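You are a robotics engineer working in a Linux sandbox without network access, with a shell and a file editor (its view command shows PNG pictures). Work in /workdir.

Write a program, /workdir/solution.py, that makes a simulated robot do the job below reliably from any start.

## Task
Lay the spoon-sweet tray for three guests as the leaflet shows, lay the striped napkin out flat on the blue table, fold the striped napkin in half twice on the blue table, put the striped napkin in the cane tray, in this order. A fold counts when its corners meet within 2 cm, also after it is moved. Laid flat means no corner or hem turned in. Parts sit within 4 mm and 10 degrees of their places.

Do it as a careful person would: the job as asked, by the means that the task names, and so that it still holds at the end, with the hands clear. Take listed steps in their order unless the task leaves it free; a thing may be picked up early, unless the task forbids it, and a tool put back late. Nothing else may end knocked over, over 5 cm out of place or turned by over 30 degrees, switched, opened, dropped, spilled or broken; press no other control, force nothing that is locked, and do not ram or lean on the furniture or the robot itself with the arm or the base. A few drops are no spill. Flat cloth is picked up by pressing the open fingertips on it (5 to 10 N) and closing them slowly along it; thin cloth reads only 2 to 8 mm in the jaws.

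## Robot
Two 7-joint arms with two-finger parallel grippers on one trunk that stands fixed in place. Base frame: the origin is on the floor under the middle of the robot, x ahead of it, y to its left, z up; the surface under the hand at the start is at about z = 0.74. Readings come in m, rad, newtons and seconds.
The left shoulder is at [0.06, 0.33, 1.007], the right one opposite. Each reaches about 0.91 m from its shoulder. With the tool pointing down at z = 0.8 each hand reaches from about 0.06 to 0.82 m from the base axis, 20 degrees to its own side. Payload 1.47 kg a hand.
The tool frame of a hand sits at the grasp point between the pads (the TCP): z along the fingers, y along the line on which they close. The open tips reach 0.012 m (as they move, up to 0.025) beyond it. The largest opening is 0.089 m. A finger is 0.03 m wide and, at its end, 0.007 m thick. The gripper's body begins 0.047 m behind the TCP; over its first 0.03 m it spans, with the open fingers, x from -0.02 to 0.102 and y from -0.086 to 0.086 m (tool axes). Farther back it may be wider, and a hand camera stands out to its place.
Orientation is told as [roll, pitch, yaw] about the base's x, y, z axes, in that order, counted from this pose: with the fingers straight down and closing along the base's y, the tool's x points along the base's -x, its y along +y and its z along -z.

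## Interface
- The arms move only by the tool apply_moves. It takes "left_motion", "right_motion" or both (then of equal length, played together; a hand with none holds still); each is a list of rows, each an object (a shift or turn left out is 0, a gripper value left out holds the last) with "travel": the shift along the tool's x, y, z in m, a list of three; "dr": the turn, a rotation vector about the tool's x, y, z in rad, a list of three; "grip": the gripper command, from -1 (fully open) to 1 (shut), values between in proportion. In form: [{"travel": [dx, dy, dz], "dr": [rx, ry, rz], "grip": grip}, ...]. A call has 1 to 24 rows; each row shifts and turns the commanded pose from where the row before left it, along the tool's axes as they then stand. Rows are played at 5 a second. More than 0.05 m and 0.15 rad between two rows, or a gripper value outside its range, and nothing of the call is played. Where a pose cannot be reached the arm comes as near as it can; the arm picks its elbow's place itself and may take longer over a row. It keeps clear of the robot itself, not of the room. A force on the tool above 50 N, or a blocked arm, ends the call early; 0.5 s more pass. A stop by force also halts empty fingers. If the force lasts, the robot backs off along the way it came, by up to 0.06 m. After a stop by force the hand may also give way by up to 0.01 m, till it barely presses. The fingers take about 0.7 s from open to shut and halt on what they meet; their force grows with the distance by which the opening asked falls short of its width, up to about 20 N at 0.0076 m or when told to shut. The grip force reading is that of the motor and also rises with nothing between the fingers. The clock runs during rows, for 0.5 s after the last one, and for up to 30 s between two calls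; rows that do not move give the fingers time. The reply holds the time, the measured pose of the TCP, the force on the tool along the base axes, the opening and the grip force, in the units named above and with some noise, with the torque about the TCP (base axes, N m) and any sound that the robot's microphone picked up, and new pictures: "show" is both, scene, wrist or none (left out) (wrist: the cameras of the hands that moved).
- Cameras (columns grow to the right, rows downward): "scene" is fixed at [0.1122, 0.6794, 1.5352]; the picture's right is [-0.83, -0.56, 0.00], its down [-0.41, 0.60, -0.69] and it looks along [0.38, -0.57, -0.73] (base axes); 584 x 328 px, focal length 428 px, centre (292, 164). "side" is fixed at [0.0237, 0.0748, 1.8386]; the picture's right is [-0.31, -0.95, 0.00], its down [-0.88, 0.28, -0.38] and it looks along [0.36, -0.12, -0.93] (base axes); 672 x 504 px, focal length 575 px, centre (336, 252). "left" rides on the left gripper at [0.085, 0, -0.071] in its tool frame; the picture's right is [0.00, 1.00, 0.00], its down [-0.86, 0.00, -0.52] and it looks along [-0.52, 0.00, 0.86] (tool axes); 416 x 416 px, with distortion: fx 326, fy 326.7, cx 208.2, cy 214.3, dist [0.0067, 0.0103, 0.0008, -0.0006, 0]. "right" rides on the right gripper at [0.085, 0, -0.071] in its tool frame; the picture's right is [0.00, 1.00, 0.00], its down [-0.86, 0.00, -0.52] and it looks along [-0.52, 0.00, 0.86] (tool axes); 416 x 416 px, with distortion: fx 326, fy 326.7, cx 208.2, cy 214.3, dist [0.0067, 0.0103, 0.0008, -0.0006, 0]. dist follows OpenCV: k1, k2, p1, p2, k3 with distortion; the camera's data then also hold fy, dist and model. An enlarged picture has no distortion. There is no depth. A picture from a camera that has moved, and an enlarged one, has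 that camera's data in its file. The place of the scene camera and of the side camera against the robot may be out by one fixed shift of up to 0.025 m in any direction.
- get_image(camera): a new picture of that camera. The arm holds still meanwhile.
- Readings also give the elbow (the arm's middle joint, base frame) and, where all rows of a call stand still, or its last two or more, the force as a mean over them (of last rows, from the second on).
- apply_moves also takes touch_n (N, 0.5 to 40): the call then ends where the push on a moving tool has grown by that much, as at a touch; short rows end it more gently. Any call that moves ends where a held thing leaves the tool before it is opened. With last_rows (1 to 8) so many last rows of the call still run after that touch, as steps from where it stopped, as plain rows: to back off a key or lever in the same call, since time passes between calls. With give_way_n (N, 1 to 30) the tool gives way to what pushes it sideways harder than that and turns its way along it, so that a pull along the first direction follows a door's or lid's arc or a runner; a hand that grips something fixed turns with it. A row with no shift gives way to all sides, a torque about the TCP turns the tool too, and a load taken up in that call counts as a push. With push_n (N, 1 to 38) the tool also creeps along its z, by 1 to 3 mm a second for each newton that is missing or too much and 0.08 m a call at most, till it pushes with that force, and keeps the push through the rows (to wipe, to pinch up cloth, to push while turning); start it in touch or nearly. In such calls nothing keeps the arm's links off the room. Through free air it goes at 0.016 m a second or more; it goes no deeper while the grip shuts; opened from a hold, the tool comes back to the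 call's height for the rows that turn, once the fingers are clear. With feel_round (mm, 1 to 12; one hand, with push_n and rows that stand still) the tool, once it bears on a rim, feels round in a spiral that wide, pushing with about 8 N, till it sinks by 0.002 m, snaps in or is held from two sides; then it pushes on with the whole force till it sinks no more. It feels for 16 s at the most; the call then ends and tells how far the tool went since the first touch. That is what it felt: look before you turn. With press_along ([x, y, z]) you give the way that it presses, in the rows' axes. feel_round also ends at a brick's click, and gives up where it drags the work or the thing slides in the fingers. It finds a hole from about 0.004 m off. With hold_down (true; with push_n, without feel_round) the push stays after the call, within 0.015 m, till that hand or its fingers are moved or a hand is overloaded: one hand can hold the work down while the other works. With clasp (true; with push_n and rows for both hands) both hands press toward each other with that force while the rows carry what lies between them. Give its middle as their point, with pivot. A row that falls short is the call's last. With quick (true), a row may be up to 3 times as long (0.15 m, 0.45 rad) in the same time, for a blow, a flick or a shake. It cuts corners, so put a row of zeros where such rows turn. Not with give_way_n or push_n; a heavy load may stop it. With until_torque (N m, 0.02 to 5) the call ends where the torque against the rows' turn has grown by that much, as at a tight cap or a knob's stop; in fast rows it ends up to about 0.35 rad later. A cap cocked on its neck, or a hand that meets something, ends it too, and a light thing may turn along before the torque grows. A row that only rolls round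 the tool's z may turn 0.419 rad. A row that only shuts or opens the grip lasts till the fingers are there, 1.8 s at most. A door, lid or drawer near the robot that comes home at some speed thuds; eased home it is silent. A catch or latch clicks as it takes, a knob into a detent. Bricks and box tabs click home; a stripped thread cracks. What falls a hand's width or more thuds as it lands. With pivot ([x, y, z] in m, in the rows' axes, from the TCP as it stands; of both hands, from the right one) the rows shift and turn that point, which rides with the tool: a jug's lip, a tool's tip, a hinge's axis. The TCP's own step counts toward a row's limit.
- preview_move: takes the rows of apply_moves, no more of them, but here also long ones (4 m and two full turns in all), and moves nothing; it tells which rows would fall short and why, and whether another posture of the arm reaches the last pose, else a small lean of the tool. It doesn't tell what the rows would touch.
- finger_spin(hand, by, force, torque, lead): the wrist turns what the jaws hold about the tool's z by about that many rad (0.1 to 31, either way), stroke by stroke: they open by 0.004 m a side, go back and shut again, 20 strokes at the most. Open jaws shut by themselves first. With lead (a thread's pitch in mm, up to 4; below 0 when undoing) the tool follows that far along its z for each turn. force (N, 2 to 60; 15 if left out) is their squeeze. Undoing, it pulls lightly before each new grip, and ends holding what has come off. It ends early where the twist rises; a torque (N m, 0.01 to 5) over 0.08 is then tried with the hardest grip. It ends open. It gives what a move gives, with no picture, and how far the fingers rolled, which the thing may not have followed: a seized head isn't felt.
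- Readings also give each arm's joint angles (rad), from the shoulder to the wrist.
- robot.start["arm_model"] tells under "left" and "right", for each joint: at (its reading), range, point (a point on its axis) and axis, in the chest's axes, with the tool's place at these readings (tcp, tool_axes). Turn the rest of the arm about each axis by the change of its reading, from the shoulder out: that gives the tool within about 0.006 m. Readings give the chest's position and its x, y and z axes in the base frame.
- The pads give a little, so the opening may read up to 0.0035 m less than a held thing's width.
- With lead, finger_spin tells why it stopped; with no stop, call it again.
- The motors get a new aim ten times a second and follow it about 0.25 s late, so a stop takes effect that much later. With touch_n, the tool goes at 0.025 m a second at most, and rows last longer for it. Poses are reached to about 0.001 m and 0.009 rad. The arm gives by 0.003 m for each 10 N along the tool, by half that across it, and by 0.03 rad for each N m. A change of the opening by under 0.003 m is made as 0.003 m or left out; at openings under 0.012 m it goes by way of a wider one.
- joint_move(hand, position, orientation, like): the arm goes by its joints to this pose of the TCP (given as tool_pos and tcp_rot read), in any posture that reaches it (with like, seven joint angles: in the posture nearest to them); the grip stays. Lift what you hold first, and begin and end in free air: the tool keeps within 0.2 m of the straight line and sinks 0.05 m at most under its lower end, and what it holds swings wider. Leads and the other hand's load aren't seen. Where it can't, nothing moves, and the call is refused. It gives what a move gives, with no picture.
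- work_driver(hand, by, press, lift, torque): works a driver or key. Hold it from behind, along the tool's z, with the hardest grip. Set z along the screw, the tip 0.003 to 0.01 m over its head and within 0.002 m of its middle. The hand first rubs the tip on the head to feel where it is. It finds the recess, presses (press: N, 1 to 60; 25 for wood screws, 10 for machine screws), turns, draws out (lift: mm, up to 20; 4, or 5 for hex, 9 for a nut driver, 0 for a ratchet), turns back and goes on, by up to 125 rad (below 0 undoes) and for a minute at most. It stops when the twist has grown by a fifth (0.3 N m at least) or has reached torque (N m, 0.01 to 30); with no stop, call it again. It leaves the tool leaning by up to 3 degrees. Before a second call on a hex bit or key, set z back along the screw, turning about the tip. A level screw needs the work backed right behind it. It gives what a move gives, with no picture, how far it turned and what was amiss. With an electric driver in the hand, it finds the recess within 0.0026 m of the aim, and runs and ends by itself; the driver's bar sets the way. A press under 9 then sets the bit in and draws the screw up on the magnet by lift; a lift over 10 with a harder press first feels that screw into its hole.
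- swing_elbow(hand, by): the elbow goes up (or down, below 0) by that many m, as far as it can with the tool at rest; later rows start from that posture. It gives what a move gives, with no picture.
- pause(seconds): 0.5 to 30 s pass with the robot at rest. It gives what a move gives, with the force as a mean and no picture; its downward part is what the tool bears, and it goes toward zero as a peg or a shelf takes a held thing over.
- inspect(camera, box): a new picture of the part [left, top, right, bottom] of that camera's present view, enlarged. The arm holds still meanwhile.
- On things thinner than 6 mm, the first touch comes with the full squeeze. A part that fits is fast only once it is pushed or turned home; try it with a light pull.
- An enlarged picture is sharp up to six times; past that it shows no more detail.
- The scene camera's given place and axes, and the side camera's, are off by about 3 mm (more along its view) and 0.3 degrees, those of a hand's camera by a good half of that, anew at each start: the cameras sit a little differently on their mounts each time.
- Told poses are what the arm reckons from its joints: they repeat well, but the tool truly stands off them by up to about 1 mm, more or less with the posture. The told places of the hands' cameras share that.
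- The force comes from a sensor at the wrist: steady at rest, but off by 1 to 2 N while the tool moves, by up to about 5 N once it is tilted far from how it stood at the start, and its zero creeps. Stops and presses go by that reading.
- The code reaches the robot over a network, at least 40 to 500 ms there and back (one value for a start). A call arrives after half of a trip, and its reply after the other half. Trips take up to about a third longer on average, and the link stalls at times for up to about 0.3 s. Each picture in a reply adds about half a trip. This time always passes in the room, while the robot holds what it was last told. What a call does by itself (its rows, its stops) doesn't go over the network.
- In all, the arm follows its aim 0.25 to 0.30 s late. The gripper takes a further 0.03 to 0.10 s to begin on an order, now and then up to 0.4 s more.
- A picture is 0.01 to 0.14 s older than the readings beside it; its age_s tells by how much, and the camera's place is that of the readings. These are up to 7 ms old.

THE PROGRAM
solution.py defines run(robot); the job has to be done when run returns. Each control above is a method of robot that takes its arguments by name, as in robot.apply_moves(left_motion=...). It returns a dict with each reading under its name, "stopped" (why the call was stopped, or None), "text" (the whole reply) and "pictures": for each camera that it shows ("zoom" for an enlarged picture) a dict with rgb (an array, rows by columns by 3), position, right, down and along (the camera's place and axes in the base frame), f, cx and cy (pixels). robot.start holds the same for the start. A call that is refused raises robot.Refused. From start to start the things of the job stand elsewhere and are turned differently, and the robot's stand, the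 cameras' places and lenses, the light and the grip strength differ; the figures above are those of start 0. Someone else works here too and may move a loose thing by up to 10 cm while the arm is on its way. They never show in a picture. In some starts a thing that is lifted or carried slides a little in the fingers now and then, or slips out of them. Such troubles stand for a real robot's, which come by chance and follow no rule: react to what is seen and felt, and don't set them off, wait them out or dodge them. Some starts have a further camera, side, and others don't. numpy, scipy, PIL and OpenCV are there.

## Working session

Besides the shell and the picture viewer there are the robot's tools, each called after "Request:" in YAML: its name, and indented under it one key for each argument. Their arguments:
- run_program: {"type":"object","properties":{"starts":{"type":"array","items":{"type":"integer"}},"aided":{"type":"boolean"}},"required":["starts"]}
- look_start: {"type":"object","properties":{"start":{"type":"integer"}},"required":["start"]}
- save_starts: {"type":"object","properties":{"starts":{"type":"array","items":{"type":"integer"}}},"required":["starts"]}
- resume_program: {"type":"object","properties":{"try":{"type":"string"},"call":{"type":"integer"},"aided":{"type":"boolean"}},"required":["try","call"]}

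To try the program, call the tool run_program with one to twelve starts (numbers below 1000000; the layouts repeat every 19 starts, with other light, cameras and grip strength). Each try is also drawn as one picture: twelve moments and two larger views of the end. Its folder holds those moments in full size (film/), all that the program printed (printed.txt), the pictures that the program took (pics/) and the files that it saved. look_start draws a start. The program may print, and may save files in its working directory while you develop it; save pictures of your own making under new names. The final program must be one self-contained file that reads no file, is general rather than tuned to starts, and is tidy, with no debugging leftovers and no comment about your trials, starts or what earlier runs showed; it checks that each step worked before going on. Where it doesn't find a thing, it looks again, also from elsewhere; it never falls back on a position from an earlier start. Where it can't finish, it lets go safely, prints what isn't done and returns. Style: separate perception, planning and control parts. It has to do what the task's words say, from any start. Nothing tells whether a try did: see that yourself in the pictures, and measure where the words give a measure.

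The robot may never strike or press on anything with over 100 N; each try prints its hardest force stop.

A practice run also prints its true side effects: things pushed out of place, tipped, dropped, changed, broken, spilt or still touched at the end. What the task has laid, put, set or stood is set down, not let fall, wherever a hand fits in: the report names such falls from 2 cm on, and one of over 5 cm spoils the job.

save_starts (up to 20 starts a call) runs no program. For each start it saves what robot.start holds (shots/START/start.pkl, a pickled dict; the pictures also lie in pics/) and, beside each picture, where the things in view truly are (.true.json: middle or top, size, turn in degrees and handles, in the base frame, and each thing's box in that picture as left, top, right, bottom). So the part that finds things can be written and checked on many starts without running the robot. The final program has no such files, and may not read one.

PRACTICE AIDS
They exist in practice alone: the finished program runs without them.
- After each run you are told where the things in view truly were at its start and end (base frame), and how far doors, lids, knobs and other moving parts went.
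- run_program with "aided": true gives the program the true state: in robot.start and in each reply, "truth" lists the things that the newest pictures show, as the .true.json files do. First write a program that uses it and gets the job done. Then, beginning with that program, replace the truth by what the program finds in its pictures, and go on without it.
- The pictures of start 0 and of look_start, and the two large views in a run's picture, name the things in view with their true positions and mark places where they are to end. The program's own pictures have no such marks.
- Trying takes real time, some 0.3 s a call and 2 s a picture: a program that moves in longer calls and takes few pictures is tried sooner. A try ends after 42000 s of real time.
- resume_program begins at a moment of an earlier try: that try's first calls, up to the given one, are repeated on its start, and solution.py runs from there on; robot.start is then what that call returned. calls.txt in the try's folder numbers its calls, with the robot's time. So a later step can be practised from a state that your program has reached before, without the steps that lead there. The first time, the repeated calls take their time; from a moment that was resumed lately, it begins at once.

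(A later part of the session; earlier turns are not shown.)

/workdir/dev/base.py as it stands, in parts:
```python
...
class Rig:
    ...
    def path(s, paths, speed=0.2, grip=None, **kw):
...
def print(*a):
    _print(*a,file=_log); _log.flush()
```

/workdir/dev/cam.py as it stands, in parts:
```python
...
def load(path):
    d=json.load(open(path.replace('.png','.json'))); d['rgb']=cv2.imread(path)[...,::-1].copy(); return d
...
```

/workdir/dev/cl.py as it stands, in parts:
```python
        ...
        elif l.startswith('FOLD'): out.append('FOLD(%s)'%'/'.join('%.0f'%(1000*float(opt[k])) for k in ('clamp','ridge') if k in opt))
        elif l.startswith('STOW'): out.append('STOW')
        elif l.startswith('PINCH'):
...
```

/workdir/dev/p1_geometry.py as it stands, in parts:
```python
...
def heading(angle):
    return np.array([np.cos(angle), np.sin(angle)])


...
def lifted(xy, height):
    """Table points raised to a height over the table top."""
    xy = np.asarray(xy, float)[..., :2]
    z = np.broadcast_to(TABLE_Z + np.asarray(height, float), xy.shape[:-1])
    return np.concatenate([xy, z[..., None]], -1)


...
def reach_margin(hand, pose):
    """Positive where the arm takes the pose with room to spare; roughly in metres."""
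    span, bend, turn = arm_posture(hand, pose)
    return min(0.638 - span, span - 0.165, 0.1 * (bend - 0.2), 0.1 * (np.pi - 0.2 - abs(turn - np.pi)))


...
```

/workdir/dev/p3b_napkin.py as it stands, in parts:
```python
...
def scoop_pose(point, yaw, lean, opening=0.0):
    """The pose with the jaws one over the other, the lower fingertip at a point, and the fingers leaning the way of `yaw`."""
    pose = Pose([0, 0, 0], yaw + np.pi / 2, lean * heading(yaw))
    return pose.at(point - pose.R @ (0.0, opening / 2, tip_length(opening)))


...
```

```bash
cd /workdir/dev; sed -i "s/        elif l.startswith('STOW'): /        elif l.startswith('SETTLED'): out.append('s'+w[1])\n        elif l.startswith('STOW'): /" cl.py; python3 cl.py '067*' | sed 's/FOLD() 37\/7:/F1 /g; s/FOLD() 44\/8:/F2 /g; s/44\/8://g; s/ | #/ #/g'
```

```text
303 #655 32 tug 2.9 #666 46 2.0/3.2 #683 87d2 2.0/2.3 #703 102d5 F1 2.0/2.0 #720 53e9[141,280]d6 TURN89 #736 53e9[140,279]d5 F2 4.4 4.0/2.9 #757 27E10[142,144]d5 TURN-20 #766 24E18[144,145]d6 TURN-1 #775 25E16[145,146]d13 s2.9 s2.0 s2.3 #795 23E23[144,146]d3 #797 23E23[144,147]d3 TURN0 xnotmeet #806 27E8[143,143]d4 HI L2.0 #818 44 1.6/1.6 #835 57 2.3/0.0 xmissit #851 57 L3.2/2.3 #871 76 2.0/2.0 #888 99d11 WIPE #896 99d6 F1 2.0/2.0 #914 53e17[140,280]d4 TURN-91 #929 52e17[144,282]d6 F2 2.3 2.3/2.3 2.3/2.3 2.3/3.2 #956 30E36[141,158]d4 TURN73 #966 26E46[143,163]d11 #968 26E46[144,162]d9 TURN0 xtabledge #977 30E37[143,159]d5 TURN-1 #986 26E46[145,163]d12 #988 26E46[146,163]d12 TURN0 xtabledge #997 30E37[142,159]d4 TURN-1 #1006 26E46[144,163]d13 #1008 26E46[145,162]d12 TURN0 xtabledge #1017 30E37[142,159]d4 TURN0 #1026 26E45[144,163]d13 #1028 26E45[145,162]d13 TURN0 xtabledge #1037 30E37[142,159]d4 HI L2.0 #1049 31 HI A4.4 #1061 46 2.0/3.2 #1081 58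 3.2/2.0 #1098 86d16 2.0/4.0 #1117 94d23 TURN-83 #1126 87d16 2.3/3.6 !time

304 #356 35 tug 2.3 #367 43 2.0/2.3 #385 74 2.0/2.3 #404 103d8 WIPE #413 103d5 F1 2.0/2.0 #430 53e12[141,284]d4 TURN91 #449 53e12[140,284]d4 F2 4.3 2.3/0.3 2.3/2.3 2.3/0.0 2.3/1.7 xmissit #482 47e7[140,268]d11 L2.3/4.3 #501 51 TURN-179 #515 55 A2.0/2.0 #534 102d9 WIPE #542 102d6 F1 2.0/4.0 #559 54e11[142,284]d6 TURN90 #576 54e10[141,284]d6 F2 2.3 2.3/0.0 2.3/2.6 2.3/0.0 2.3/3.3 #609 26 TURN-19 #618 23 TURN-10 #627 22 s1.7 s1.7 s1.3 #647 22 #649 22 TURN0 xnotmeet #658 27 HI L6.3 #672 40 2.3/8.3 #691 68 2.0/5.0 #709 94d7 2.0/2.0 #728 102d8 WIPE #736 103d6 F1 2.0/2.0 #756 53e7[141,282]d5 TURN90 #771 53e7[141,281]d4 F2 4.3 2.3/2.6 #793 30E86[161,162]d30 HI L2.0 #805 54 2.3/2.0 #822 69 2.0/2.0 #840 96d9 2.0/2.0 #857 103d4 F1 2.0/3.6 #876 53e8[142,283]d4 TURN-91 #891 54e7[142,282]d4 F2 4.0 4.0/2.0 4.0/2.6 4.0/2.6 !time

305 #637 33 tug 2.3 #648 39 L2.7/2.3 #667 50 2.0/2.0 #685 80 2.0/2.0 #704 102d2 F1 2.0/2.0 #724 53e10[141,284]d4 TURN90 #739 52e9[142,277]d4 F2 2.3 2.3/2.7 #759 28E16[144,149]d7 TURN-21 #768 24E19[144,147]d4 s2.0 s3.1 s2.7 #788 21E13[134,142]d4 #790 21E13[132,143]d4 TURN0 xnotmeet #801 28E15[142,146]d6 HI L1.6 #813 36 1.6/2.7 #832 67 2.0/4.3 #849 101d6 0.0/2.0 xmissit #867 101d6 0.0/2.0 xmissit #885 101d6 0.0/2.0 xmissit #903 101d6 0.0/2.0 xmissit #919 101d6 2.0/2.0 #936 97d6 2.0/1.6 #953 105d3 F1 2.0/2.0 #971 53e5[141,281]d4 TURN89 #985 52e6[142,276]d4 F2 4.3 3.9/3.1 #1005 27E12[142,145]d3 TURN-25 #1014 24E13[143,143]d4 s2.7 s3.1 s2.3 STOW F6.2 xcanetray #1084 27 tug L5.5 !time

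306 #446 34 tug 3.3 #457 35 L2.2/5.2 #476 56 1.9/1.9 #493 97d29 1.9/1.9 #512 103d13 WIPE #521 103d4 F1 1.9/1.9 #540 54e7[141,282]d4 TURN90 #555 53e7[141,282]d4 F2 4.8 2.2/1.9 2.2/3.3 2.2/3.3 #589 31E73[163,177]d27 HI L5.2 #603 59 1.9/5.2 #620 89d6 1.9/1.9 #637 103d5 F1 5.6/1.9 #656 54e11[141,282]d4 TURN89 #671 54e11[141,282]d4 F2 0.0 xmissit #683 53e11[142,283]d4 F2 0.7 xmissit #695 52e11[145,282]d7 F2 4.8 4.4/0.7 4.4/3.0 4.4/8.9 4.4/3.0 #728 29E31[143,156]d7 TURN-19 #737 24E35[144,151]d8 s1.5 s1.9 s3.3 #757 22E37[136,142]d7 #759 22E37[136,142]d8 TURN0 xnotmeet #769 29E25[142,154]d15 HI L1.5 #781 44 3.3/7.0 #800 51 5.9/5.9 #819 45 L2.2/1.9 #836 59 1.9/1.9 #853 95d7 1.9/1.5 !time

307 !a dish is not in its pocket: it is not to #830 33 tug 3.2 #842 47 1.9/3.2 #862 58 2.4/0.0 xmissit #876 57 L1.6/1.9 #895 95d21 WIPE #903 98d10 WIPE #911 98d10 1.9/1.9 #928 99d7 1.9/1.9 #945 104d4 F1 1.9/3.5 #962 53e8[141,281]d4 TURN91 #978 53e7[143,282]d4 F2 4.5 4.0/1.9 4.0/2.4 4.0/3.2 #1009 29E41[148,161]d18 HI L0.0 xmissit #1019 29E43[148,159]d22 HI A8.3 #1032 32e27[132,281]d51 HI 2.4 #1046 55 2.9/0.0 xmissit #1060 54 L1.9/1.9 #1078 63 2.4/2.4 #1097 95d17 1.9/1.9 #1114 94d17 1.9/2.4 #1133 101d21 WIPE #1141 101d19 FLIP 1.9/2.4 #1157 61 1.9/2.4 #1174 103d11 WIPE #1182 103d8 WIPE #1190 103d6 F1 1.9/1.9 #1207 51e20[138,282]d4 TURN90 #1222 51e18[139,279]d6 F2 4.0 3.5/2.9 #1244 28E28[143,148]d9 TURN-21 !time

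308 #363 32 tug 2.3 #374 33 L2.9/6.0 #392 46 2.1/2.3 #411 65 2.1/2.1 #429 103d3 F1 2.1/2.1 #447 53e8[141,281]d5 TURN90 #462 51e8[141,274]d4 F2 4.4 2.3/3.1 #482 28E16[146,146]d8 TURN-23 #491 24E18[145,147]d8 s2.3 s3.1 s2.9 #511 20E14[132,146]d4 #513 20E14[131,147]d3 TURN0 xnotmeet #524 28E12[146,146]d6 HI L0.0 xmissit #534 28E18[146,146]d8 HI A3.1 #547 37 4.7/5.7 #565 92d9 2.1/3.9 #583 99d19 WIPE #591 101d12 WIPE #599 101d8 WIPE #607 101d8 2.1/4.7 #624 98d5 2.1/3.6 #643 102d11 WIPE #651 104d6 F1 2.1/2.1 #669 53e13[140,282]d3 TURN-91 #683 52e14[139,275]d3 F2 4.4 3.9/3.1 #703 28E17[143,144]d4 TURN71 #714 24E29[142,146]d7 s2.9 s3.1 s3.1 STOW DONE F6.5 #787 26E49[153,158]d15 tug L5.2 #799 26E35[150,156]d24 HI A3.9 #811 23 HI 1.3 #823 35 2.1/2.1 #842 79 3.9/8.1 t:lost #861 45 L0.8/2.9 t:lost #879 73 TURN-110 #888 65 4.7/6.0 #906 91d10 2.1/2.1 !time

310 #354 33 tug 2.3 #365 35 L2.0/2.3 #384 65 2.0/5.2 #401 80 2.0/2.0 #419 101d9 WIPE #427 102d5 F1 2.0/2.0 #447 53e7[142,281]d4 TURN-91 #462 52e8[143,277]d5 F2 3.2 3.2/2.9 #481 27E9[142,143]d4 TURN71 #491 24E15[131,291]d28 #493 24E15[131,271]d28 TURN0 xtabledge #503 28E10[144,145]d4 TURN0 #512 25E14[136,268]d28 #514 25E14[136,267]d28 TURN0 xtabledge #524 28E10[144,144]d4 TURN-0 #533 24E13[133,296]d28 #535 24E13[133,291]d28 TURN0 xtabledge #545 28E10[144,144]d4 TURN1 #554 25E14[135,284]d29 #556 24E14[143,151]d4 TURN0 xtabledge #566 28E10[144,144]d4 TURN0 #575 25E14[136,294]d29 #577 25E14[135,268]d29 TURN0 xtabledge #587 28E9[144,144]d4 TURN0 #596 25E13[134,296]d28 #598 24E13[142,152]d4 TURN0 xtabledge #608 28E9[144,145]d5 TURN1 #617 24E14[132,270]d28 #619 24E14[133,271]d29 TURN0 xtabledge #629 28E9[144,144]d4 TURN0 #638 25E13[134,285]d28 #640 25E13[134,270]d28 TURN0 xtabledge #650 28E9[144,144]d4 TURN-0 #659 24E14[132,273]d30 #661 24E14[133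,274]d30 TURN0 xtabledge #671 28E9[144,144]d4 TURN1 #680 24E13[133,269]d28 #682 24E13[143,153]d4 TURN0 xtabledge #692 28E9[144,144]d5 TURN0 #701 25E13[134,278]d28 #703 25E13[134,269]d28 TURN0 xtabledge #713 28E9[144,144]d5 TURN-0 #722 25E13[134,269]d28 #724 25E13[135,275]d29 TURN0 xtabledge #734 28E10[144,145]d5 TURN-1 #743 24E12[132,291]d27 #745 24E12[132,290]d28 TURN0 xtabledge #755 28E9[144,144]d4 TURN-0 #764 25E13[135,284]d28 #766 25E13[134,273]d30 TURN0 xtabledge #776 28E10[144,144]d4 TURN-0 #785 24E14[134,275]d29 #787 24E14[133,273]d30 TURN0 xtabledge #797 28E9[144,144]d4 TURN0 #806 25E13[136,288]d30 #808 25E13[136,288]d30 TURN0 xtabledge #818 28E10[144,144]d4 TURN-0 #827 24E12[133,283]d28 #829 24E12[142,153]d4 TURN0 xtabledge #839 28E9[144,144]d5 TURN1 #848 25E12[135,273]d29 #850 25E12[134,289]d28 TURN0 xtabledge #860 28E9[144,144]d4 TURN-0 #869 25E12[134,270]d28 #871 25E12[135,287]d28 TURN0 xtabledge #881 28E9[144,144]d4 TURN0 #890 25E12[134,295]d28 #892 25E12[133,277]d30 TURN0 xtabledge #902 28E9[144,145]d5 TURN-0 #911 25E12[135,291]d28 #913 25E12[134,280]d28 TURN0 xtabledge #923 28E9[144,144]d4 TURN-0 #932 25E12[135,296]d29 #934 24E12[142,154]d4 TURN0 xtabledge #944 28E9[144,144]d5 TURN-0 #953 25E12[134,269]d28 #955 24E12[142,153]d4 TURN0 xtabledge #965 28E9[144,144]d5 TURN0 #974 24E12[133,272]d29 #976 24E12[133,275]d28 TURN0 xtabledge #986 28E9[144,144]d5 TURN1 #995 25E12[134,275]d28 #997 24E12[141,154]d4 TURN0 xtabledge #1007 28E9[144,145]d5 TURN-0 #1016 25E11[134,292]d27 #1018 25E11[134,273]d28 TURN0 xtabledge #1028 28E8[144,145]d5 TURN-1 #1037 25E11[134,291]d28 #1039 25E11[134,271]d28 TURN0 xtabledge !time

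313 #357 33 tug 2.4 #368 36 L6.0/6.5 #393 34 A1.9/4.8 #412 71 8.9/1.9 #430 100d26 WIPE #440 99d26 FLIP 1.9/1.9 #457 60 2.4/1.9 #475 100d10 1.9/1.9 #493 98d10 1.9/1.9 #511 102d14 WIPE #519 102d13 FLIP 1.9/1.9 #535 62 1.9/3.6 #553 102d10 WIPE #561 102d8 WIPE #569 102d8 7.9/1.9 #589 99d16 WIPE #597 100d11 WIPE #609 100d11 FLIP 1.9/1.9 #625 61 1.9/1.9 #644 104d7 WIPE #654 104d4 F1 1.9/1.9 #673 53e20[141,284]d5 TURN91 #688 53e20[140,282]d7 F2 2.4 2.4/3.1 #712 28E41[143,154]d10 TURN-24 #721 24E37[145,150]d3 TURN0 #730 25E38[145,149]d8 s1.7 s1.7 s3.1 #750 22E34[144,146]d4 #752 22E34[145,147]d3 TURN0 xnotmeet #763 28E31[143,154]d11 HI L2.4 #775 40 tug 1.9 #786 33 L6.0/6.5 #807 49 8.9/1.9 #825 82 8.4/2.4 #845 97d11 WIPE #853 98d9 WIPE #863 99d7 WIPE #875 99d7 1.9/1.9 #893 101d5 F1 1.9/1.9 #912 53e14[140,284]d5 TURN-89 #926 53e12[142,284]d8 F2 1.9 1.9/0.0 1.9/8.4 1.9/0.0 1.9/1.2 xmissit !time

314 #687 34 tug 1.9 #698 37 L1.9/4.0 #720 38 A1.9/2.4 #738 96d10 WIPE #746 97d7 WIPE #754 97d7 2.4/2.9 #772 96d6 1.9/1.9 #789 103d4 F1 1.9/4.0 #810 54e8[141,281]d4 TURN-90 #824 53e8[141,281]d5 F2 3.5 3.2/1.9 3.2/2.4 3.2/3.2 #853 29E44[154,155]d18 HI L1.9 #865 64 2.4/2.4 #884 73 1.9/2.4 #902 104d6 F1 1.9/1.9 #923 54e11[142,281]d8 TURN-91 #938 53e11[141,280]d8 F2 0.0 xmissit #948 51e13[144,278]d8 F2 3.5 3.2/1.9 3.2/3.2 3.2/2.9 #978 30E69[154,172]d32 HI L8.3 !time

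315 #549 37 tug 4.8 #560 45 2.0/5.6 #579 81 TURN94 #588 72 2.0/2.0 #606 91d17 2.0/2.0 #625 104d12 WIPE #633 104d13 FLIP 2.0/2.0 #650 63 2.0/3.6 #668 103d8 WIPE #676 103d5 F1 2.0/2.0 #696 53e21[140,280]d5 TURN-89 #710 53e21[141,281]d6 F2 2.5 2.5/3.1 #730 27E27[143,148]d11 TURN75 #739 24E28[141,148]d11 s2.5 s3.1 s3.6 #759 22E28[133,148]d3 #761 22E28[133,148]d3 TURN0 xnotmeet #771 27E28[141,149]d6 HI L1.7 #783 45 2.5/2.5 #803 70 2.0/2.0 #821 93d9 2.0/2.0 #840 103d9 WIPE #848 103d4 F1 2.0/2.0 #867 53e11[141,281]d9 TURN-89 #882 53e13[142,283]d10 F2 2.5 2.5/3.6 #902 27E25[143,144]d6 TURN74 #911 24E25[143,143]d8 s2.8 s3.1 s3.9 STOW DONE F8.1 #954 40 L2.0/2.5 #972 59 4.8/2.0 #993 100d11 WIPE #1005 100d9 2.0/2.0 #1023 104d5 F1 2.0/2.0 #1042 53e13[143,279]d5 TURN90 #1056 53e14[142,281]d3 F2 2.5 2.5/2.0 2.5/2.8 2.5/3.6 !time

317 #336 33 tug 3.3 #347 35 TURN151 #357 34 tug L1.9 #368 32 HI A3.3 #380 33 HI 1.9 #392 47 1.1/10.4 #412 33 HI L1.9 #424 41 3.0/8.5 #442 78 1.9/3.7 #460 101d23 1.9/4.4 #480 101d9 WIPE #488 101d6 3.0/2.2 #507 104d4 F1 1.9/1.9 #526 53e18[141,286]d7 TURN92 #541 53e18[140,284]d5 F2 5.2 2.2/3.0 #564 29E37[148,162]d17 HI L3.0 #576 45 8.5/3.7 #595 42 L1.9/3.7 #615 58 1.9/2.2 #635 92d4 1.9/1.9 #653 100d7 4.8/4.4 #672 99d4 1.9/2.2 #690 98d6 3.0/1.9 #709 103d7 WIPE #721 103d6 F1 1.9/1.9 #743 53e17[142,281]d3 TURN-88 #768 53e9[141,281]d3 F2 3.7 3.7/0.0 3.7/0.0 3.7/0.0 3.7/0.0 xmissit #809 52e8[143,277]d5 L2.2/1.9 #829 56 A2.2/5.2 #850 60 HI 1.9 #862 60 I1.9/1.5 !time

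318 #454 35 tug 3.2 #465 41 L2.9/3.5 #484 49 2.4/2.4 #501 73 1.9/1.9 #519 101d7 F1 1.9/3.2 #540 53e9[141,281]d5 TURN89 #554 52e10[146,281]d10 F2 3.2 3.2/8.3 3.2/7.2 3.2/2.9 #585 30E68[160,173]d33 HI L1.9 #598 35 A7.7/0.3 xmissit #612 35 HI 1.9 #624 34 I1.6/4.0 #644 34 TURN-110 #654 36 F2.9/1.9 #673 38 L4.0/8.3 #692 43 HI A1.9 #704 41 2.4/3.2 #724 85 1.9/1.9 #741 100d16 WIPE #749 101d11 WIPE #757 101d8 WIPE #765 101d9 2.9/2.4 #783 103d5 F1 3.5/1.9 #804 53e16[141,283]d5 TURN90 #818 52e16[143,283]d9 F2 3.2 3.2/1.9 3.2/2.4 3.2/8.3 3.2/2.9 #855 27E19[145,145]d11 TURN-23 #866 23E24[139,150]d14 TURN-4 #875 23E24[139,150]d17 s1.9 s1.9 s2.4 #895 21E34[128,159]d19 #897 21E34[128,159]d20 TURN0 xnotmeet #908 28E21[144,152]d13 HI L1.3 !time
```

```bash
cd /workdir/runs; for d in 067*; do echo $d; grep -E '^(FORKS end|TROUBLE [^t]|TROUBLE the|LEAN)' $d/log.txt | cut -c1-150 | tr '\n' ';' | sed 's/LEAN //g'; echo; done
```

```text
067_start303
-0.024 [(array([  1.6815, -11.2161]), np.float64(0.8962347507476807), np.float64(0.9166666666666666))];0.0 [(array([1.823 , 2.1304]), np.float64(0.8405672311782837), np.float64(0.7916666666666666))];0.024 [(array([1.2663, 0.4746]), np.float64(0.9230660200119019), np.float64(0.875))];-0.024 [(array([-0.2199,  2.6825]), np.float64(0.7613986730575562), np.float64(0.7916666666666666))];0.0 [(array([0.1848, 4.046 ]), np.float64(0.8341953754425049), np.float64(0.7083333333333334))];0.024 [(array([0.0313, 2.4069]), np.float64(0.907516598701477), np.float64(0.8333333333333334))];FORKS end [0.61  0.044] ['x-1 y1.4 yaw0 tilt3', 'x-25 y1.4 yaw0 tilt2', 'x24 y0.5 yaw0 tilt1'];
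067_start304
-0.024 [(array([ 4.0713, -0.8482]), np.float64(0.8380029797554016), np.float64(0.9583333333333334))];0.0 [(array([ 4.2215, -1.0202]), np.float64(0.8253340721130371), np.float64(0.7916666666666666))];0.024 [(array([ 3.8301, -1.0288]), np.float64(0.6160295009613037), np.float64(0.7083333333333334))];FORKS end [0.536 0.117] ['x-23 y2.0 yaw0 tilt2', 'x1 y2.2 yaw0 tilt2', 'x24 y2.5 yaw0 tilt1'];
067_start305
-0.024 [(array([-1.1214,  3.4327]), np.float64(0.8091205358505249), np.float64(0.8333333333333334))];0.0 [(array([-0.074,  2.813]), np.float64(0.8176674842834473), np.float64(0.7916666666666666))];0.024 [(array([0.4647, 2.855 ]), np.float64(0.8469834327697754), np.float64(0.75))];FORKS end [0.639 0.168] ['x-25 y1.7 yaw0 tilt2', 'x1 y2.2 yaw0 tilt1', 'x25 y1.6 yaw0 tilt1'];
067_start306
-0.024 [(array([-0.7802,  4.3283]), np.float64(0.6122331619262695), np.float64(0.75))];0.0 [(array([-0.7269,  3.9371]), np.float64(0.7305223941802979), np.float64(0.625))];0.024 [(array([-0.3432,  4.9151]), np.float64(0.7272177934646606), np.float64(0.7916666666666666))];FORKS end [0.552 0.145] ['x-24 y1.8 yaw0 tilt2', 'x0 y1.1 yaw0 tilt2', 'x24 y1.7 yaw0 tilt3'];
067_start307
TROUBLE a dish is not in its pocket: it is not to be seen;FORKS end [0.547 0.31 ] [];
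067_start308
-0.024 [(array([-1.1567,  3.3776]), np.float64(0.7371106147766113), np.float64(0.875))];0.0 [(array([0.4694, 3.5786]), np.float64(0.7327529788017273), np.float64(0.75))];0.024 [(array([0.542 , 3.1746]), np.float64(0.8253980278968811), np.float64(0.6666666666666666))];FORKS end [0.659 0.162] ['x-24 y2.0 yaw0 tilt2', 'x1 y2.8 yaw0 tilt2', 'x25 y2.8 yaw0 tilt2'];
067_start310
-0.024 [(array([ 0.0204, -3.2865]), np.float64(0.8129029273986816), np.float64(0.7083333333333334))];0.0 [(array([-0.1321,  9.187 ]), np.float64(0.8015607595443726), np.float64(0.9166666666666666))];0.024 [(array([ 0.4671, -4.207 ]), np.float64(0.7518488168716431), np.float64(0.8333333333333334))];-0.024 [(array([-0.0455, -3.3787]), np.float64(0.8393633961677551), np.float64(0.75))];0.0 [(array([-0.1603, -3.0072]), np.float64(0.7028243541717529), np.float64(0.7083333333333334))];0.024 [(array([ 0.2863, -4.3046]), np.float64(0.7457444667816162), np.float64(0.75))];FORKS end [0.586 0.133] ['x-1 y-3.4 yaw0 tilt2', 'x-25 y-3.0 yaw0 tilt2', 'x24 y-3.8 yaw0 tilt3'];
067_start313
-0.024 [(array([-0.0273, -3.0025]), np.float64(0.8368805646896362), np.float64(0.75))];0.0 [(array([ 0.8152, -2.9095]), np.float64(0.830202579498291), np.float64(0.7916666666666666))];0.024 [(array([ 0.1483, -2.6217]), np.float64(0.8556775450706482), np.float64(0.875))];FORKS end [0.475 0.11 ] ['x-24 y-2.4 yaw0 tilt2', 'x1 y-2.3 yaw0 tilt2', 'x24 y-1.5 yaw0 tilt2'];
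067_start314
-0.024 [(array([ 3.0787, -1.964 ]), np.float64(0.8010405898094177), np.float64(0.7083333333333334))];0.0 [(array([ 3.3672, -2.2344]), np.float64(0.737807035446167), np.float64(0.6666666666666666))];0.024 [(array([3.726 , 9.7419]), np.float64(0.820095956325531), np.float64(0.9166666666666666))];-0.024 [(array([3.2018, 4.7685]), np.float64(0.8539783954620361), np.float64(0.875))];0.0 [(array([1.4102, 4.8874]), np.float64(0.8438632488250732), np.float64(0.9166666666666666))];0.024 [(array([ 3.773 , -7.9961]), np.float64(0.7625811100006104), np.float64(0.7916666666666666))];-0.024 [(array([-0.3373,  9.4801]), np.float64(0.8198776245117188), np.float64(0.9166666666666666))];0.0 [(array([-0.1171,  9.5413]), np.float64(0.8038672208786011), np.float64(0.8333333333333334))];0.024 [(array([ 0.3481, -2.5626]), np.float64(0.7719519734382629), np.float64(0.8333333333333334))];-0.024 [(array([-0.4658, -2.8208]), np.float64(0.7915642261505127), np.float64(0.7083333333333334))];0.0 [(array([-0.2319, -2.2401]), np.float64(0.7371697425842285), np.float64(0.6666666666666666))];0.024 [(array([0.2192, 9.3812]), np.float64(0.8277262449264526), np.float64(0.9166666666666666))];FORKS end [0.489 0.172] ['x-1 y0.5 yaw0 tilt1', 'x-25 y-2.2 yaw0 tilt2', 'x24 y-1.8 yaw0 tilt2'];
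067_start315
-0.024 [(array([-0.4977, -2.3019]), np.float64(0.7798714637756348), np.float64(0.6666666666666666))];0.0 [(array([ 0.3296, -3.6006]), np.float64(0.7907761335372925), np.float64(0.75))];0.024 [(array([0.4607, 9.4848]), np.float64(0.7832857370376587), np.float64(0.9166666666666666))];-0.024 [(array([-0.2856, -2.4606]), np.float64(0.8286606073379517), np.float64(0.7083333333333334))];0.0 [(array([ 0.558 , -3.7398]), np.float64(0.8272690773010254), np.float64(0.75))];0.024 [(array([ 0.8395, -3.8466]), np.float64(0.7861638069152832), np.float64(0.7916666666666666))];FORKS end [0.482 0.072] ['x-25 y-2.6 yaw0 tilt1', 'x0 y-3.3 yaw0 tilt2', 'x25 y-3.0 yaw0 tilt3'];
067_start317
-0.024 [(array([-0.5475, -4.3994]), np.float64(0.8653502464294434), np.float64(0.8333333333333334))];0.0 [(array([ 0.2175, -9.5058]), np.float64(0.8491971492767334), np.float64(0.875))];0.024 [(array([-0.7821,  3.3016]), np.float64(0.7291943430900574), np.float64(0.7083333333333334))];-0.024 [(array([-0.7919, -4.4619]), np.float64(0.8561707735061646), np.float64(0.875))];0.0 [(array([-0.0528,  2.7846]), np.float64(0.8106203079223633), np.float64(0.8333333333333334))];0.024 [(array([-1.0254,  3.3363]), np.float64(0.7070900201797485), np.float64(0.75))];FORKS end [0.46  0.054] ['x-24 y-2.0 yaw0 tilt2', 'x0 y1.9 yaw0 tilt2', 'x23 y1.9 yaw0 tilt2'];
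067_start318
-0.024 [(array([-0.576 ,  3.6853]), np.float64(0.7821835279464722), np.float64(0.9166666666666666))];0.0 [(array([0.286 , 2.6777]), np.float64(0.6624649167060852), np.float64(0.6666666666666666))];0.024 [(array([0.1426, 2.7697]), np.float64(0.8189562559127808), np.float64(0.75))];FORKS end [0.49 0.22] ['x-24 y1.9 yaw0 tilt2', 'x0 y1.6 yaw0 tilt1', 'x24 y1.2 yaw0 tilt1'];
```

```bash
cd /workdir/dev; cat > t85.py <<'E'
# first ridge picture of each crease with readings and outcome
import sys,glob,re,pickle,cv2,numpy as np,ast
T=[]
for d in sorted(glob.glob('/workdir/runs/'+sys.argv[1])):
    L=[l for l in open(d+'/log.txt') if not l.startswith('  #')]
    for i,l in enumerate(L):
        if l.startswith('SNAP ridge') and 'CLAMP' not in L[i-1]:
            n=int(l.split()[2]); im=pickle.load(open(f'{d}/c{n:03d}.pkl','rb'))['rgb'][::-1,::-1][20:330,48:368].copy()
            v=next((x for x in L[i:] if x.startswith('SNAP view')),''); m=re.search(r' T \S+ \[(.*?)\]',v); E=max(map(int,m[1].split(','))) if m else -1
            im=cv2.resize(im,(228,221),interpolation=cv2.INTER_AREA); cv2.putText(im,'%s#%d %s E%d'%(d[-3:],n,' '.join(L[i+1].split()[1:3]),E),(2,214),0,0.42,(0,0,0),3); cv2.putText(im,'%s#%d %s E%d'%(d[-3:],n,' '.join(L[i+1].split()[1:3]),E),(2,214),0,0.42,(255,255,0),1); T.append((E if E>0 else 999,im))
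T=[t for _,t in sorted(T,key=lambda t:t[0])]; c=7
while len(T)%c: T.append(T[0]*0)
cv2.imwrite('/workdir/v/a.png',np.vstack([np.hstack(T[i:i+c]) for i in range(0,len(T),c)])[...,::-1])
E
python3 t85.py '067*'; python3 t60.py '067*' 2
```

```text
303 l4.0 r2.9 edge
   0  -66 -136  -1|  -60 -132  -3|  -67  130  -1|  -68  139  -3| 
   H  -65  -13 125|  -63  -17 116|  -60  -10 122|  -65   -1 125| E18
   R  -71 -119  -6|  -66 -115  -6|  -66 -116  -5|  -75 -114  -1| E10 #757
303 r2.3 l3.2 edge
   0   69 -134  -5|   65 -135  -8|   61  143  -3|   55  129 -11| 
   H   68  -34 102|   71  -36  91|   70  -14 134|   68   -5 121| E48
   R   75 -103  -7|   74  -97 -13|   74 -131  -1|   76 -120  -1| E36 #956
304 l2.3 r3.3 edge
   0  -68 -128  -1|  -66 -138  -3|  -65  142  -4|  -64  132  -6| 
   H  -48   -1 109|  -76  -40  94|  -43    7 142|  -65   19  41| E104
   R  -32 -121  -2|  -71 -103  -1|  -26 -146  -2|  -51  -30   0| E119 #609
304 l2.3 r2.6 edge
   0  -66 -136  -5|  -68 -135  -6|  -63  134  -2|  -63  141  -3| 
   H  -37   -1 140|  -45  -11 127|  -75    5 107|  -73   25 103| E58
   R  -43 -139  -3|  -58 -127  -5|  -80 -100  -4|  -47  -53  -1| E86 #793
304 r4.0 l2.6 edge
   0   67 -134  -1|   69 -139  -6|   62  134  -3|   64  140  -3| 
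   H   86  -16 101|   85  -32  91|   70   14 105|   69   10 130| E60
305 l2.3 r2.7 edge
   0  -56 -141  -5|  -58 -146  -7|  -69  136  -1|  -71  127  -1| 
   H  -67  -34 101|  -66  -33 115|  -68  -14 115|  -61  -18 119| E25
   R  -71 -109  -5|  -71 -117 -11|  -79 -108  -1|  -69 -116  -3| E16 #759
305 l3.9 r3.1 edge
   0  -62 -145   0|  -61 -142  -3|  -69  130  -1|  -67  135  -3| 
   H  -73  -30 115|  -71  -33 103|  -68  -15 114|  -74    1 111| E35
   R  -82 -109  -1|  -82 -103  -5|  -77 -107  -1|  -85  -98  -1| E12 #1005
306 l2.2 r3.3 edge
   0  -70 -131  -3|  -68 -137  -3|  -66  139  -1|  -64  137  -7| 
   H  -83   -4  76|  -85  -18  77|  -49   -0 136|  -77    6  96| E71
   R  -94  -69  -1|  -96  -73  -1|  -56 -131  -4|  -85  -84  -1| E73 #589
306 l4.4 r3.0 edge
   0  -67 -135  -1|  -65 -137  -5|  -60  142  -1|  -56  134  -8| 
   H  -75  -10 102|  -77  -20  89|  -79    3 127|  -77    8 112| E44
   R  -73  -93  -6|  -73  -87 -11|  -78 -117  -3|  -76 -102  -1| E31 #728
307 l4.0 r3.2 edge
   0  -64 -136  -2|  -64 -137  -9|  -64  141  -1|  -62  137  -2| 
   H  -65  -18 115|  -86  -33  84|  -85    1 105|  -81   19  90| E53
   R  -69 -112  -8|  -90  -86  -7|  -90  -95  -3|  -90  -77  -3| E41 #1009
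307 l3.5 r2.9 edge
   0  -57 -136  -8|  -55 -129 -24|  -54  137  -1|  -70  131  -1| 
   H  -61  -12 126|  -58  -38 104|  -48    5 126|  -65    3 120| E50
   R  -66 -122 -11|  -66 -106 -26|  -61 -123  -7|  -77 -112  -1| E28 #1244
308 l2.3 r3.1 edge
   0  -63 -142  -1|  -61 -139  -8|  -67  137  -1|  -67  132  -1| 
   H  -76   -0 116|  -71  -29 100|  -80    9 107|  -71    3 113| E40
   R  -75 -115  -5|  -74 -106 -10|  -83 -102  -1|  -72 -113  -3| E16 #482
308 r3.9 l3.1 edge
   0   72 -133  -1|   64 -139 -11|   68  137  -1|   65  132 -10| 
   H   68    1 122|   63  -12 121|   72   11 126|   66   14 121| E26
   R   69 -120  -4|   67 -118 -17|   74 -121  -3|   73 -115  -1| E17 #703
310 r3.2 l2.9 edge
   0   63 -141  -1|   62 -135  -1|   69  139  -1|   66  133  -5| 
   H   74  -10 121|   63   -3 123|   70    7 126|   66   16 119| E27
   R   72 -121  -2|   64 -122  -2|   70 -124  -1|   70 -115  -1| E9 #481
313 l2.4 r3.1 slot
   0  -61 -133  -1|  -56 -136 -20|  -66  138  -1|  -66  127  -2| 
   H  -55  -25 117|  -58  -68  93|  -64  -13 125|  -76   -6  95| E64
   R  -50 -124  -1|  -69 -117 -18|  -62 -123  -3|  -72  -91 -11| E41 #712
314 r3.2 l3.2 slot
   0   67 -134  -1|   65 -132  -9|   68  134  -1|   67  139  -1| 
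   H   74  -26 110|   73  -25  87|   78  -20  90|   90    8  84| E46
   R   86 -106  -1|   89  -86  -6|   92  -79  -5|  100  -64  -1| E44 #853
314 r3.2 l2.9 slot
   0   63 -132  -6|   55 -128 -15|   59  138  -1|   66  137  -3| 
   H   50  -45 113|   35  -45  90|   71  -26  93|   80   -5  80| E61
   R   61 -119  -4|   48 -105 -15|   91  -86  -1|  101  -63  -1| E69 #978
315 r2.5 l3.1 slot
   0   66 -138  -1|   59 -124 -15|   66  138  -1|   66  137  -2| 
   H   62  -11 121|   66  -28  95|   65    4 122|   68    7 117| E42
   R   68 -120  -2|   70  -98 -18|   76 -113  -2|   81 -104  -1| E27 #730
315 r2.5 l3.6 slot
   0   68 -134  -1|   61 -130 -11|   64  141  -1|   65  138  -2| 
   H   63  -24 119|   51  -35 104|   69   -2 122|   69    4 119| E45
   R   74 -117  -3|   59 -107 -15|   73 -118  -2|   80 -108  -1| E25 #902
315 l2.5 r3.6 slot
   0  -67 -136  -1|  -65 -127 -11|  -67  135  -1|  -70  132  -2| 
   H  -65  -46 101|  -68  -50  68|  -83   -0  87|  -87    6  74| E63
317 l2.2 r3.0 slot
   0  -63 -136  -1|  -61 -125 -15|  -63  131  -1|  -68  135  -5| 
   H  -60  -26 125|  -67  -33  93|  -56   -3 124|  -56    1 125| E48
   R  -72 -121  -1|  -78  -92 -13|  -55 -119  -2|  -57 -117  -1| E37 #564
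318 l3.2 r2.9 slot
   0  -60 -131  -1|  -65 -140  -1|  -59  138  -1|  -60  138  -4| 
   H  -72  -11 106|  -83  -26  98|  -32    2 141|  -43   16 117| E73
   R  -78 -105  -1|  -88  -97  -1|  -31 -133  -6|  -53  -89   0| E68 #585
318 l3.2 r2.9 slot
   0  -58 -143  -1|  -56 -132 -12|  -63  129  -1|  -64  141  -2| 
   H  -91   -6  99|  -75  -15  84|  -83    6  92|  -82   14  92| E31
   R  -84  -90  -3|  -74  -78 -14|  -74  -86  -4|  -70  -85  -1| E19 #855
```

View /workdir/v/a.png

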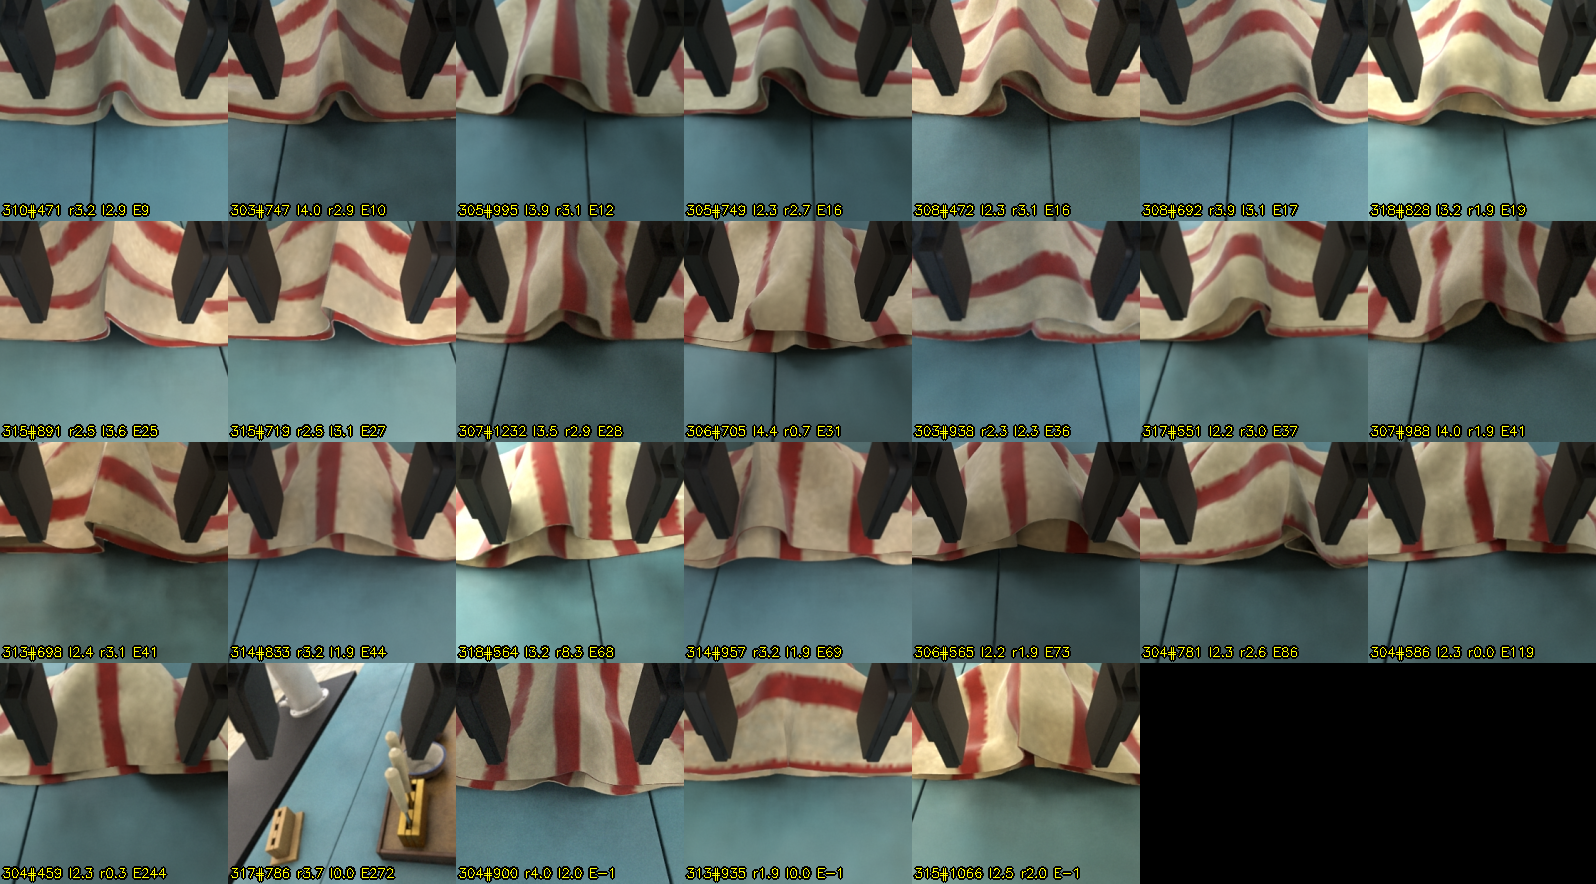

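```bash
cd /workdir/dev; cat > t86.py <<'E'
from lib import *
v=load('/workdir/runs/067_start318/c010.pkl') if os.path.exists('/workdir/runs/067_start318/c010.pkl') else load(sorted(glob.glob('/workdir/runs/067_start318/c*.pkl'))[2])
print([t for t in v.truth if t['name']=='blue table'])
for edge in (0.18,0.23,0.28,0.33):
  for y in (-0.545,-0.58):
    for yaw in (0.0,0.2,0.45):
        e=np.array([edge,y]); o=[]
        for out,h in ((0.066,0.07),(0.066,-0.045),(0.012,0.006)):
            o.append(reach_margin('right',scoop_pose(lifted(e-out*heading(yaw),h),yaw,0.9,0.085)))
        for a,h,l in ((0.04,0.055,0.5),(0.095,0.1,0.0),(0.15,0.055,-0.4),(0.2,0.01,-0.5),(0.2,0.01,-0.7),(0.2,0.01,-0.9),(0.235,0.04,-0.5),(0.235,0.04,-0.7)):
            o.append(reach_margin('right',scoop_pose(lifted(e+a*heading(yaw),h),yaw,l)))
        print(edge,y,yaw,np.round(np.array(o)*1000).astype(int))
E
OMP_NUM_THREADS=1 python3 t86.py; grep -m1 -B2 'SNAP view 430' ../runs/067_start304/log.txt | cut -c1-100; grep -n BASKET p2_perception.py | head -3
```

```text
[{'name': 'blue table', 'top': [0.555, 0.1, 0.74], 'size': [1.38, 0.73], 'yaw': 90.0}]
0.18 -0.545 0.0 [ 35  63  27  -4  60  84  90 114 112 102 125]
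0.18 -0.545 0.2 [ 76  78  56  12  61  80  84 107 130  96 119]
0.18 -0.545 0.45 [113  84  90  33  55  75  76  98 119  89 110]
0.18 -0.58 0.0 [ 66  75  60  33  58  84  91 116  99 104 111]
0.18 -0.58 0.2 [105  80  83  48  59  79  84 107 130  96 120]
0.18 -0.58 0.45 [113  88  92  62  61  73  76  97 118  87 109]
0.23 -0.545 0.0 [ 14  53  25  16  57  89  98 112  65 111  78]
0.23 -0.545 0.2 [ 59  75  54  28  58  84  92 116  97 104 110]
0.23 -0.545 0.45 [106  81  84  47  59  78  83 106 128  95 118]
0.23 -0.58 0.0 [ 49  72  59  30  57  90 100  98  53 113  66]
0.23 -0.58 0.2 [ 93  76  78  41  57  84  92 117  89 105 102]
0.23 -0.58 0.45 [107  84  87  54  58  77  82 105 127  94 117]
0.28 -0.545 0.0 [  6  53  38  16  57  96 108  65  19  80  31]
0.28 -0.545 0.2 [ 52  72  63  30  57  90 101  94  49 108  62]
0.28 -0.545 0.45 [ 99  78  79  44  57  83  91 115  95 103 108]
0.28 -0.58 0.0 [ 43  69  64  21  57  97 101  53   7  67  20]
0.28 -0.58 0.2 [ 87  73  72  34  57  91 102  85  42 100  54]
0.28 -0.58 0.45 [100  81  82  47  57  83  90 114  93 102 105]
0.33 -0.545 0.0 [  14 -107  -96   10   58  104   68   18  -29   33  -16]
0.33 -0.545 0.2 [57 69 64 23 58 98 93 45  1 60 13]
0.33 -0.545 0.45 [ 91  75  74  38  57  90 100  89  46 103  58]
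0.33 -0.58 0.0 [  50 -107   58   15   59  105   55    6  -39   21  -27]
0.33 -0.58 0.2 [79 70 66 27 59 99 84 38 -6 52  6]
0.33 -0.58 0.45 [ 93  78  77  42  58  89 100  86  45  99  56]
  #429 t735/1054 travel<view<_timed_view R P(0.3878 -0.2435 h0.3614 y3.40 l0.33,0.09) F[-0.4,0.3,-0.
  #430 pic right look<view<_timed_view [[0.325,-0.377,0.745],[0.327,-0.109,0.741],[0.328,-0.097,0.74
SNAP view 430 share 0.53 box [141 284] d 4 T 0.5 [268, 12, 278, 2, 280, 266] z [5 1 4 5]
175:BASKET = Kind("cane tray", (0.095, 0.095), 0.0, 0.022, (0.35, 3.0), 0.5, np.pi / 2,
463:        self.basket = (best(BASKET, 0.003) or known[1:2])[0]
```

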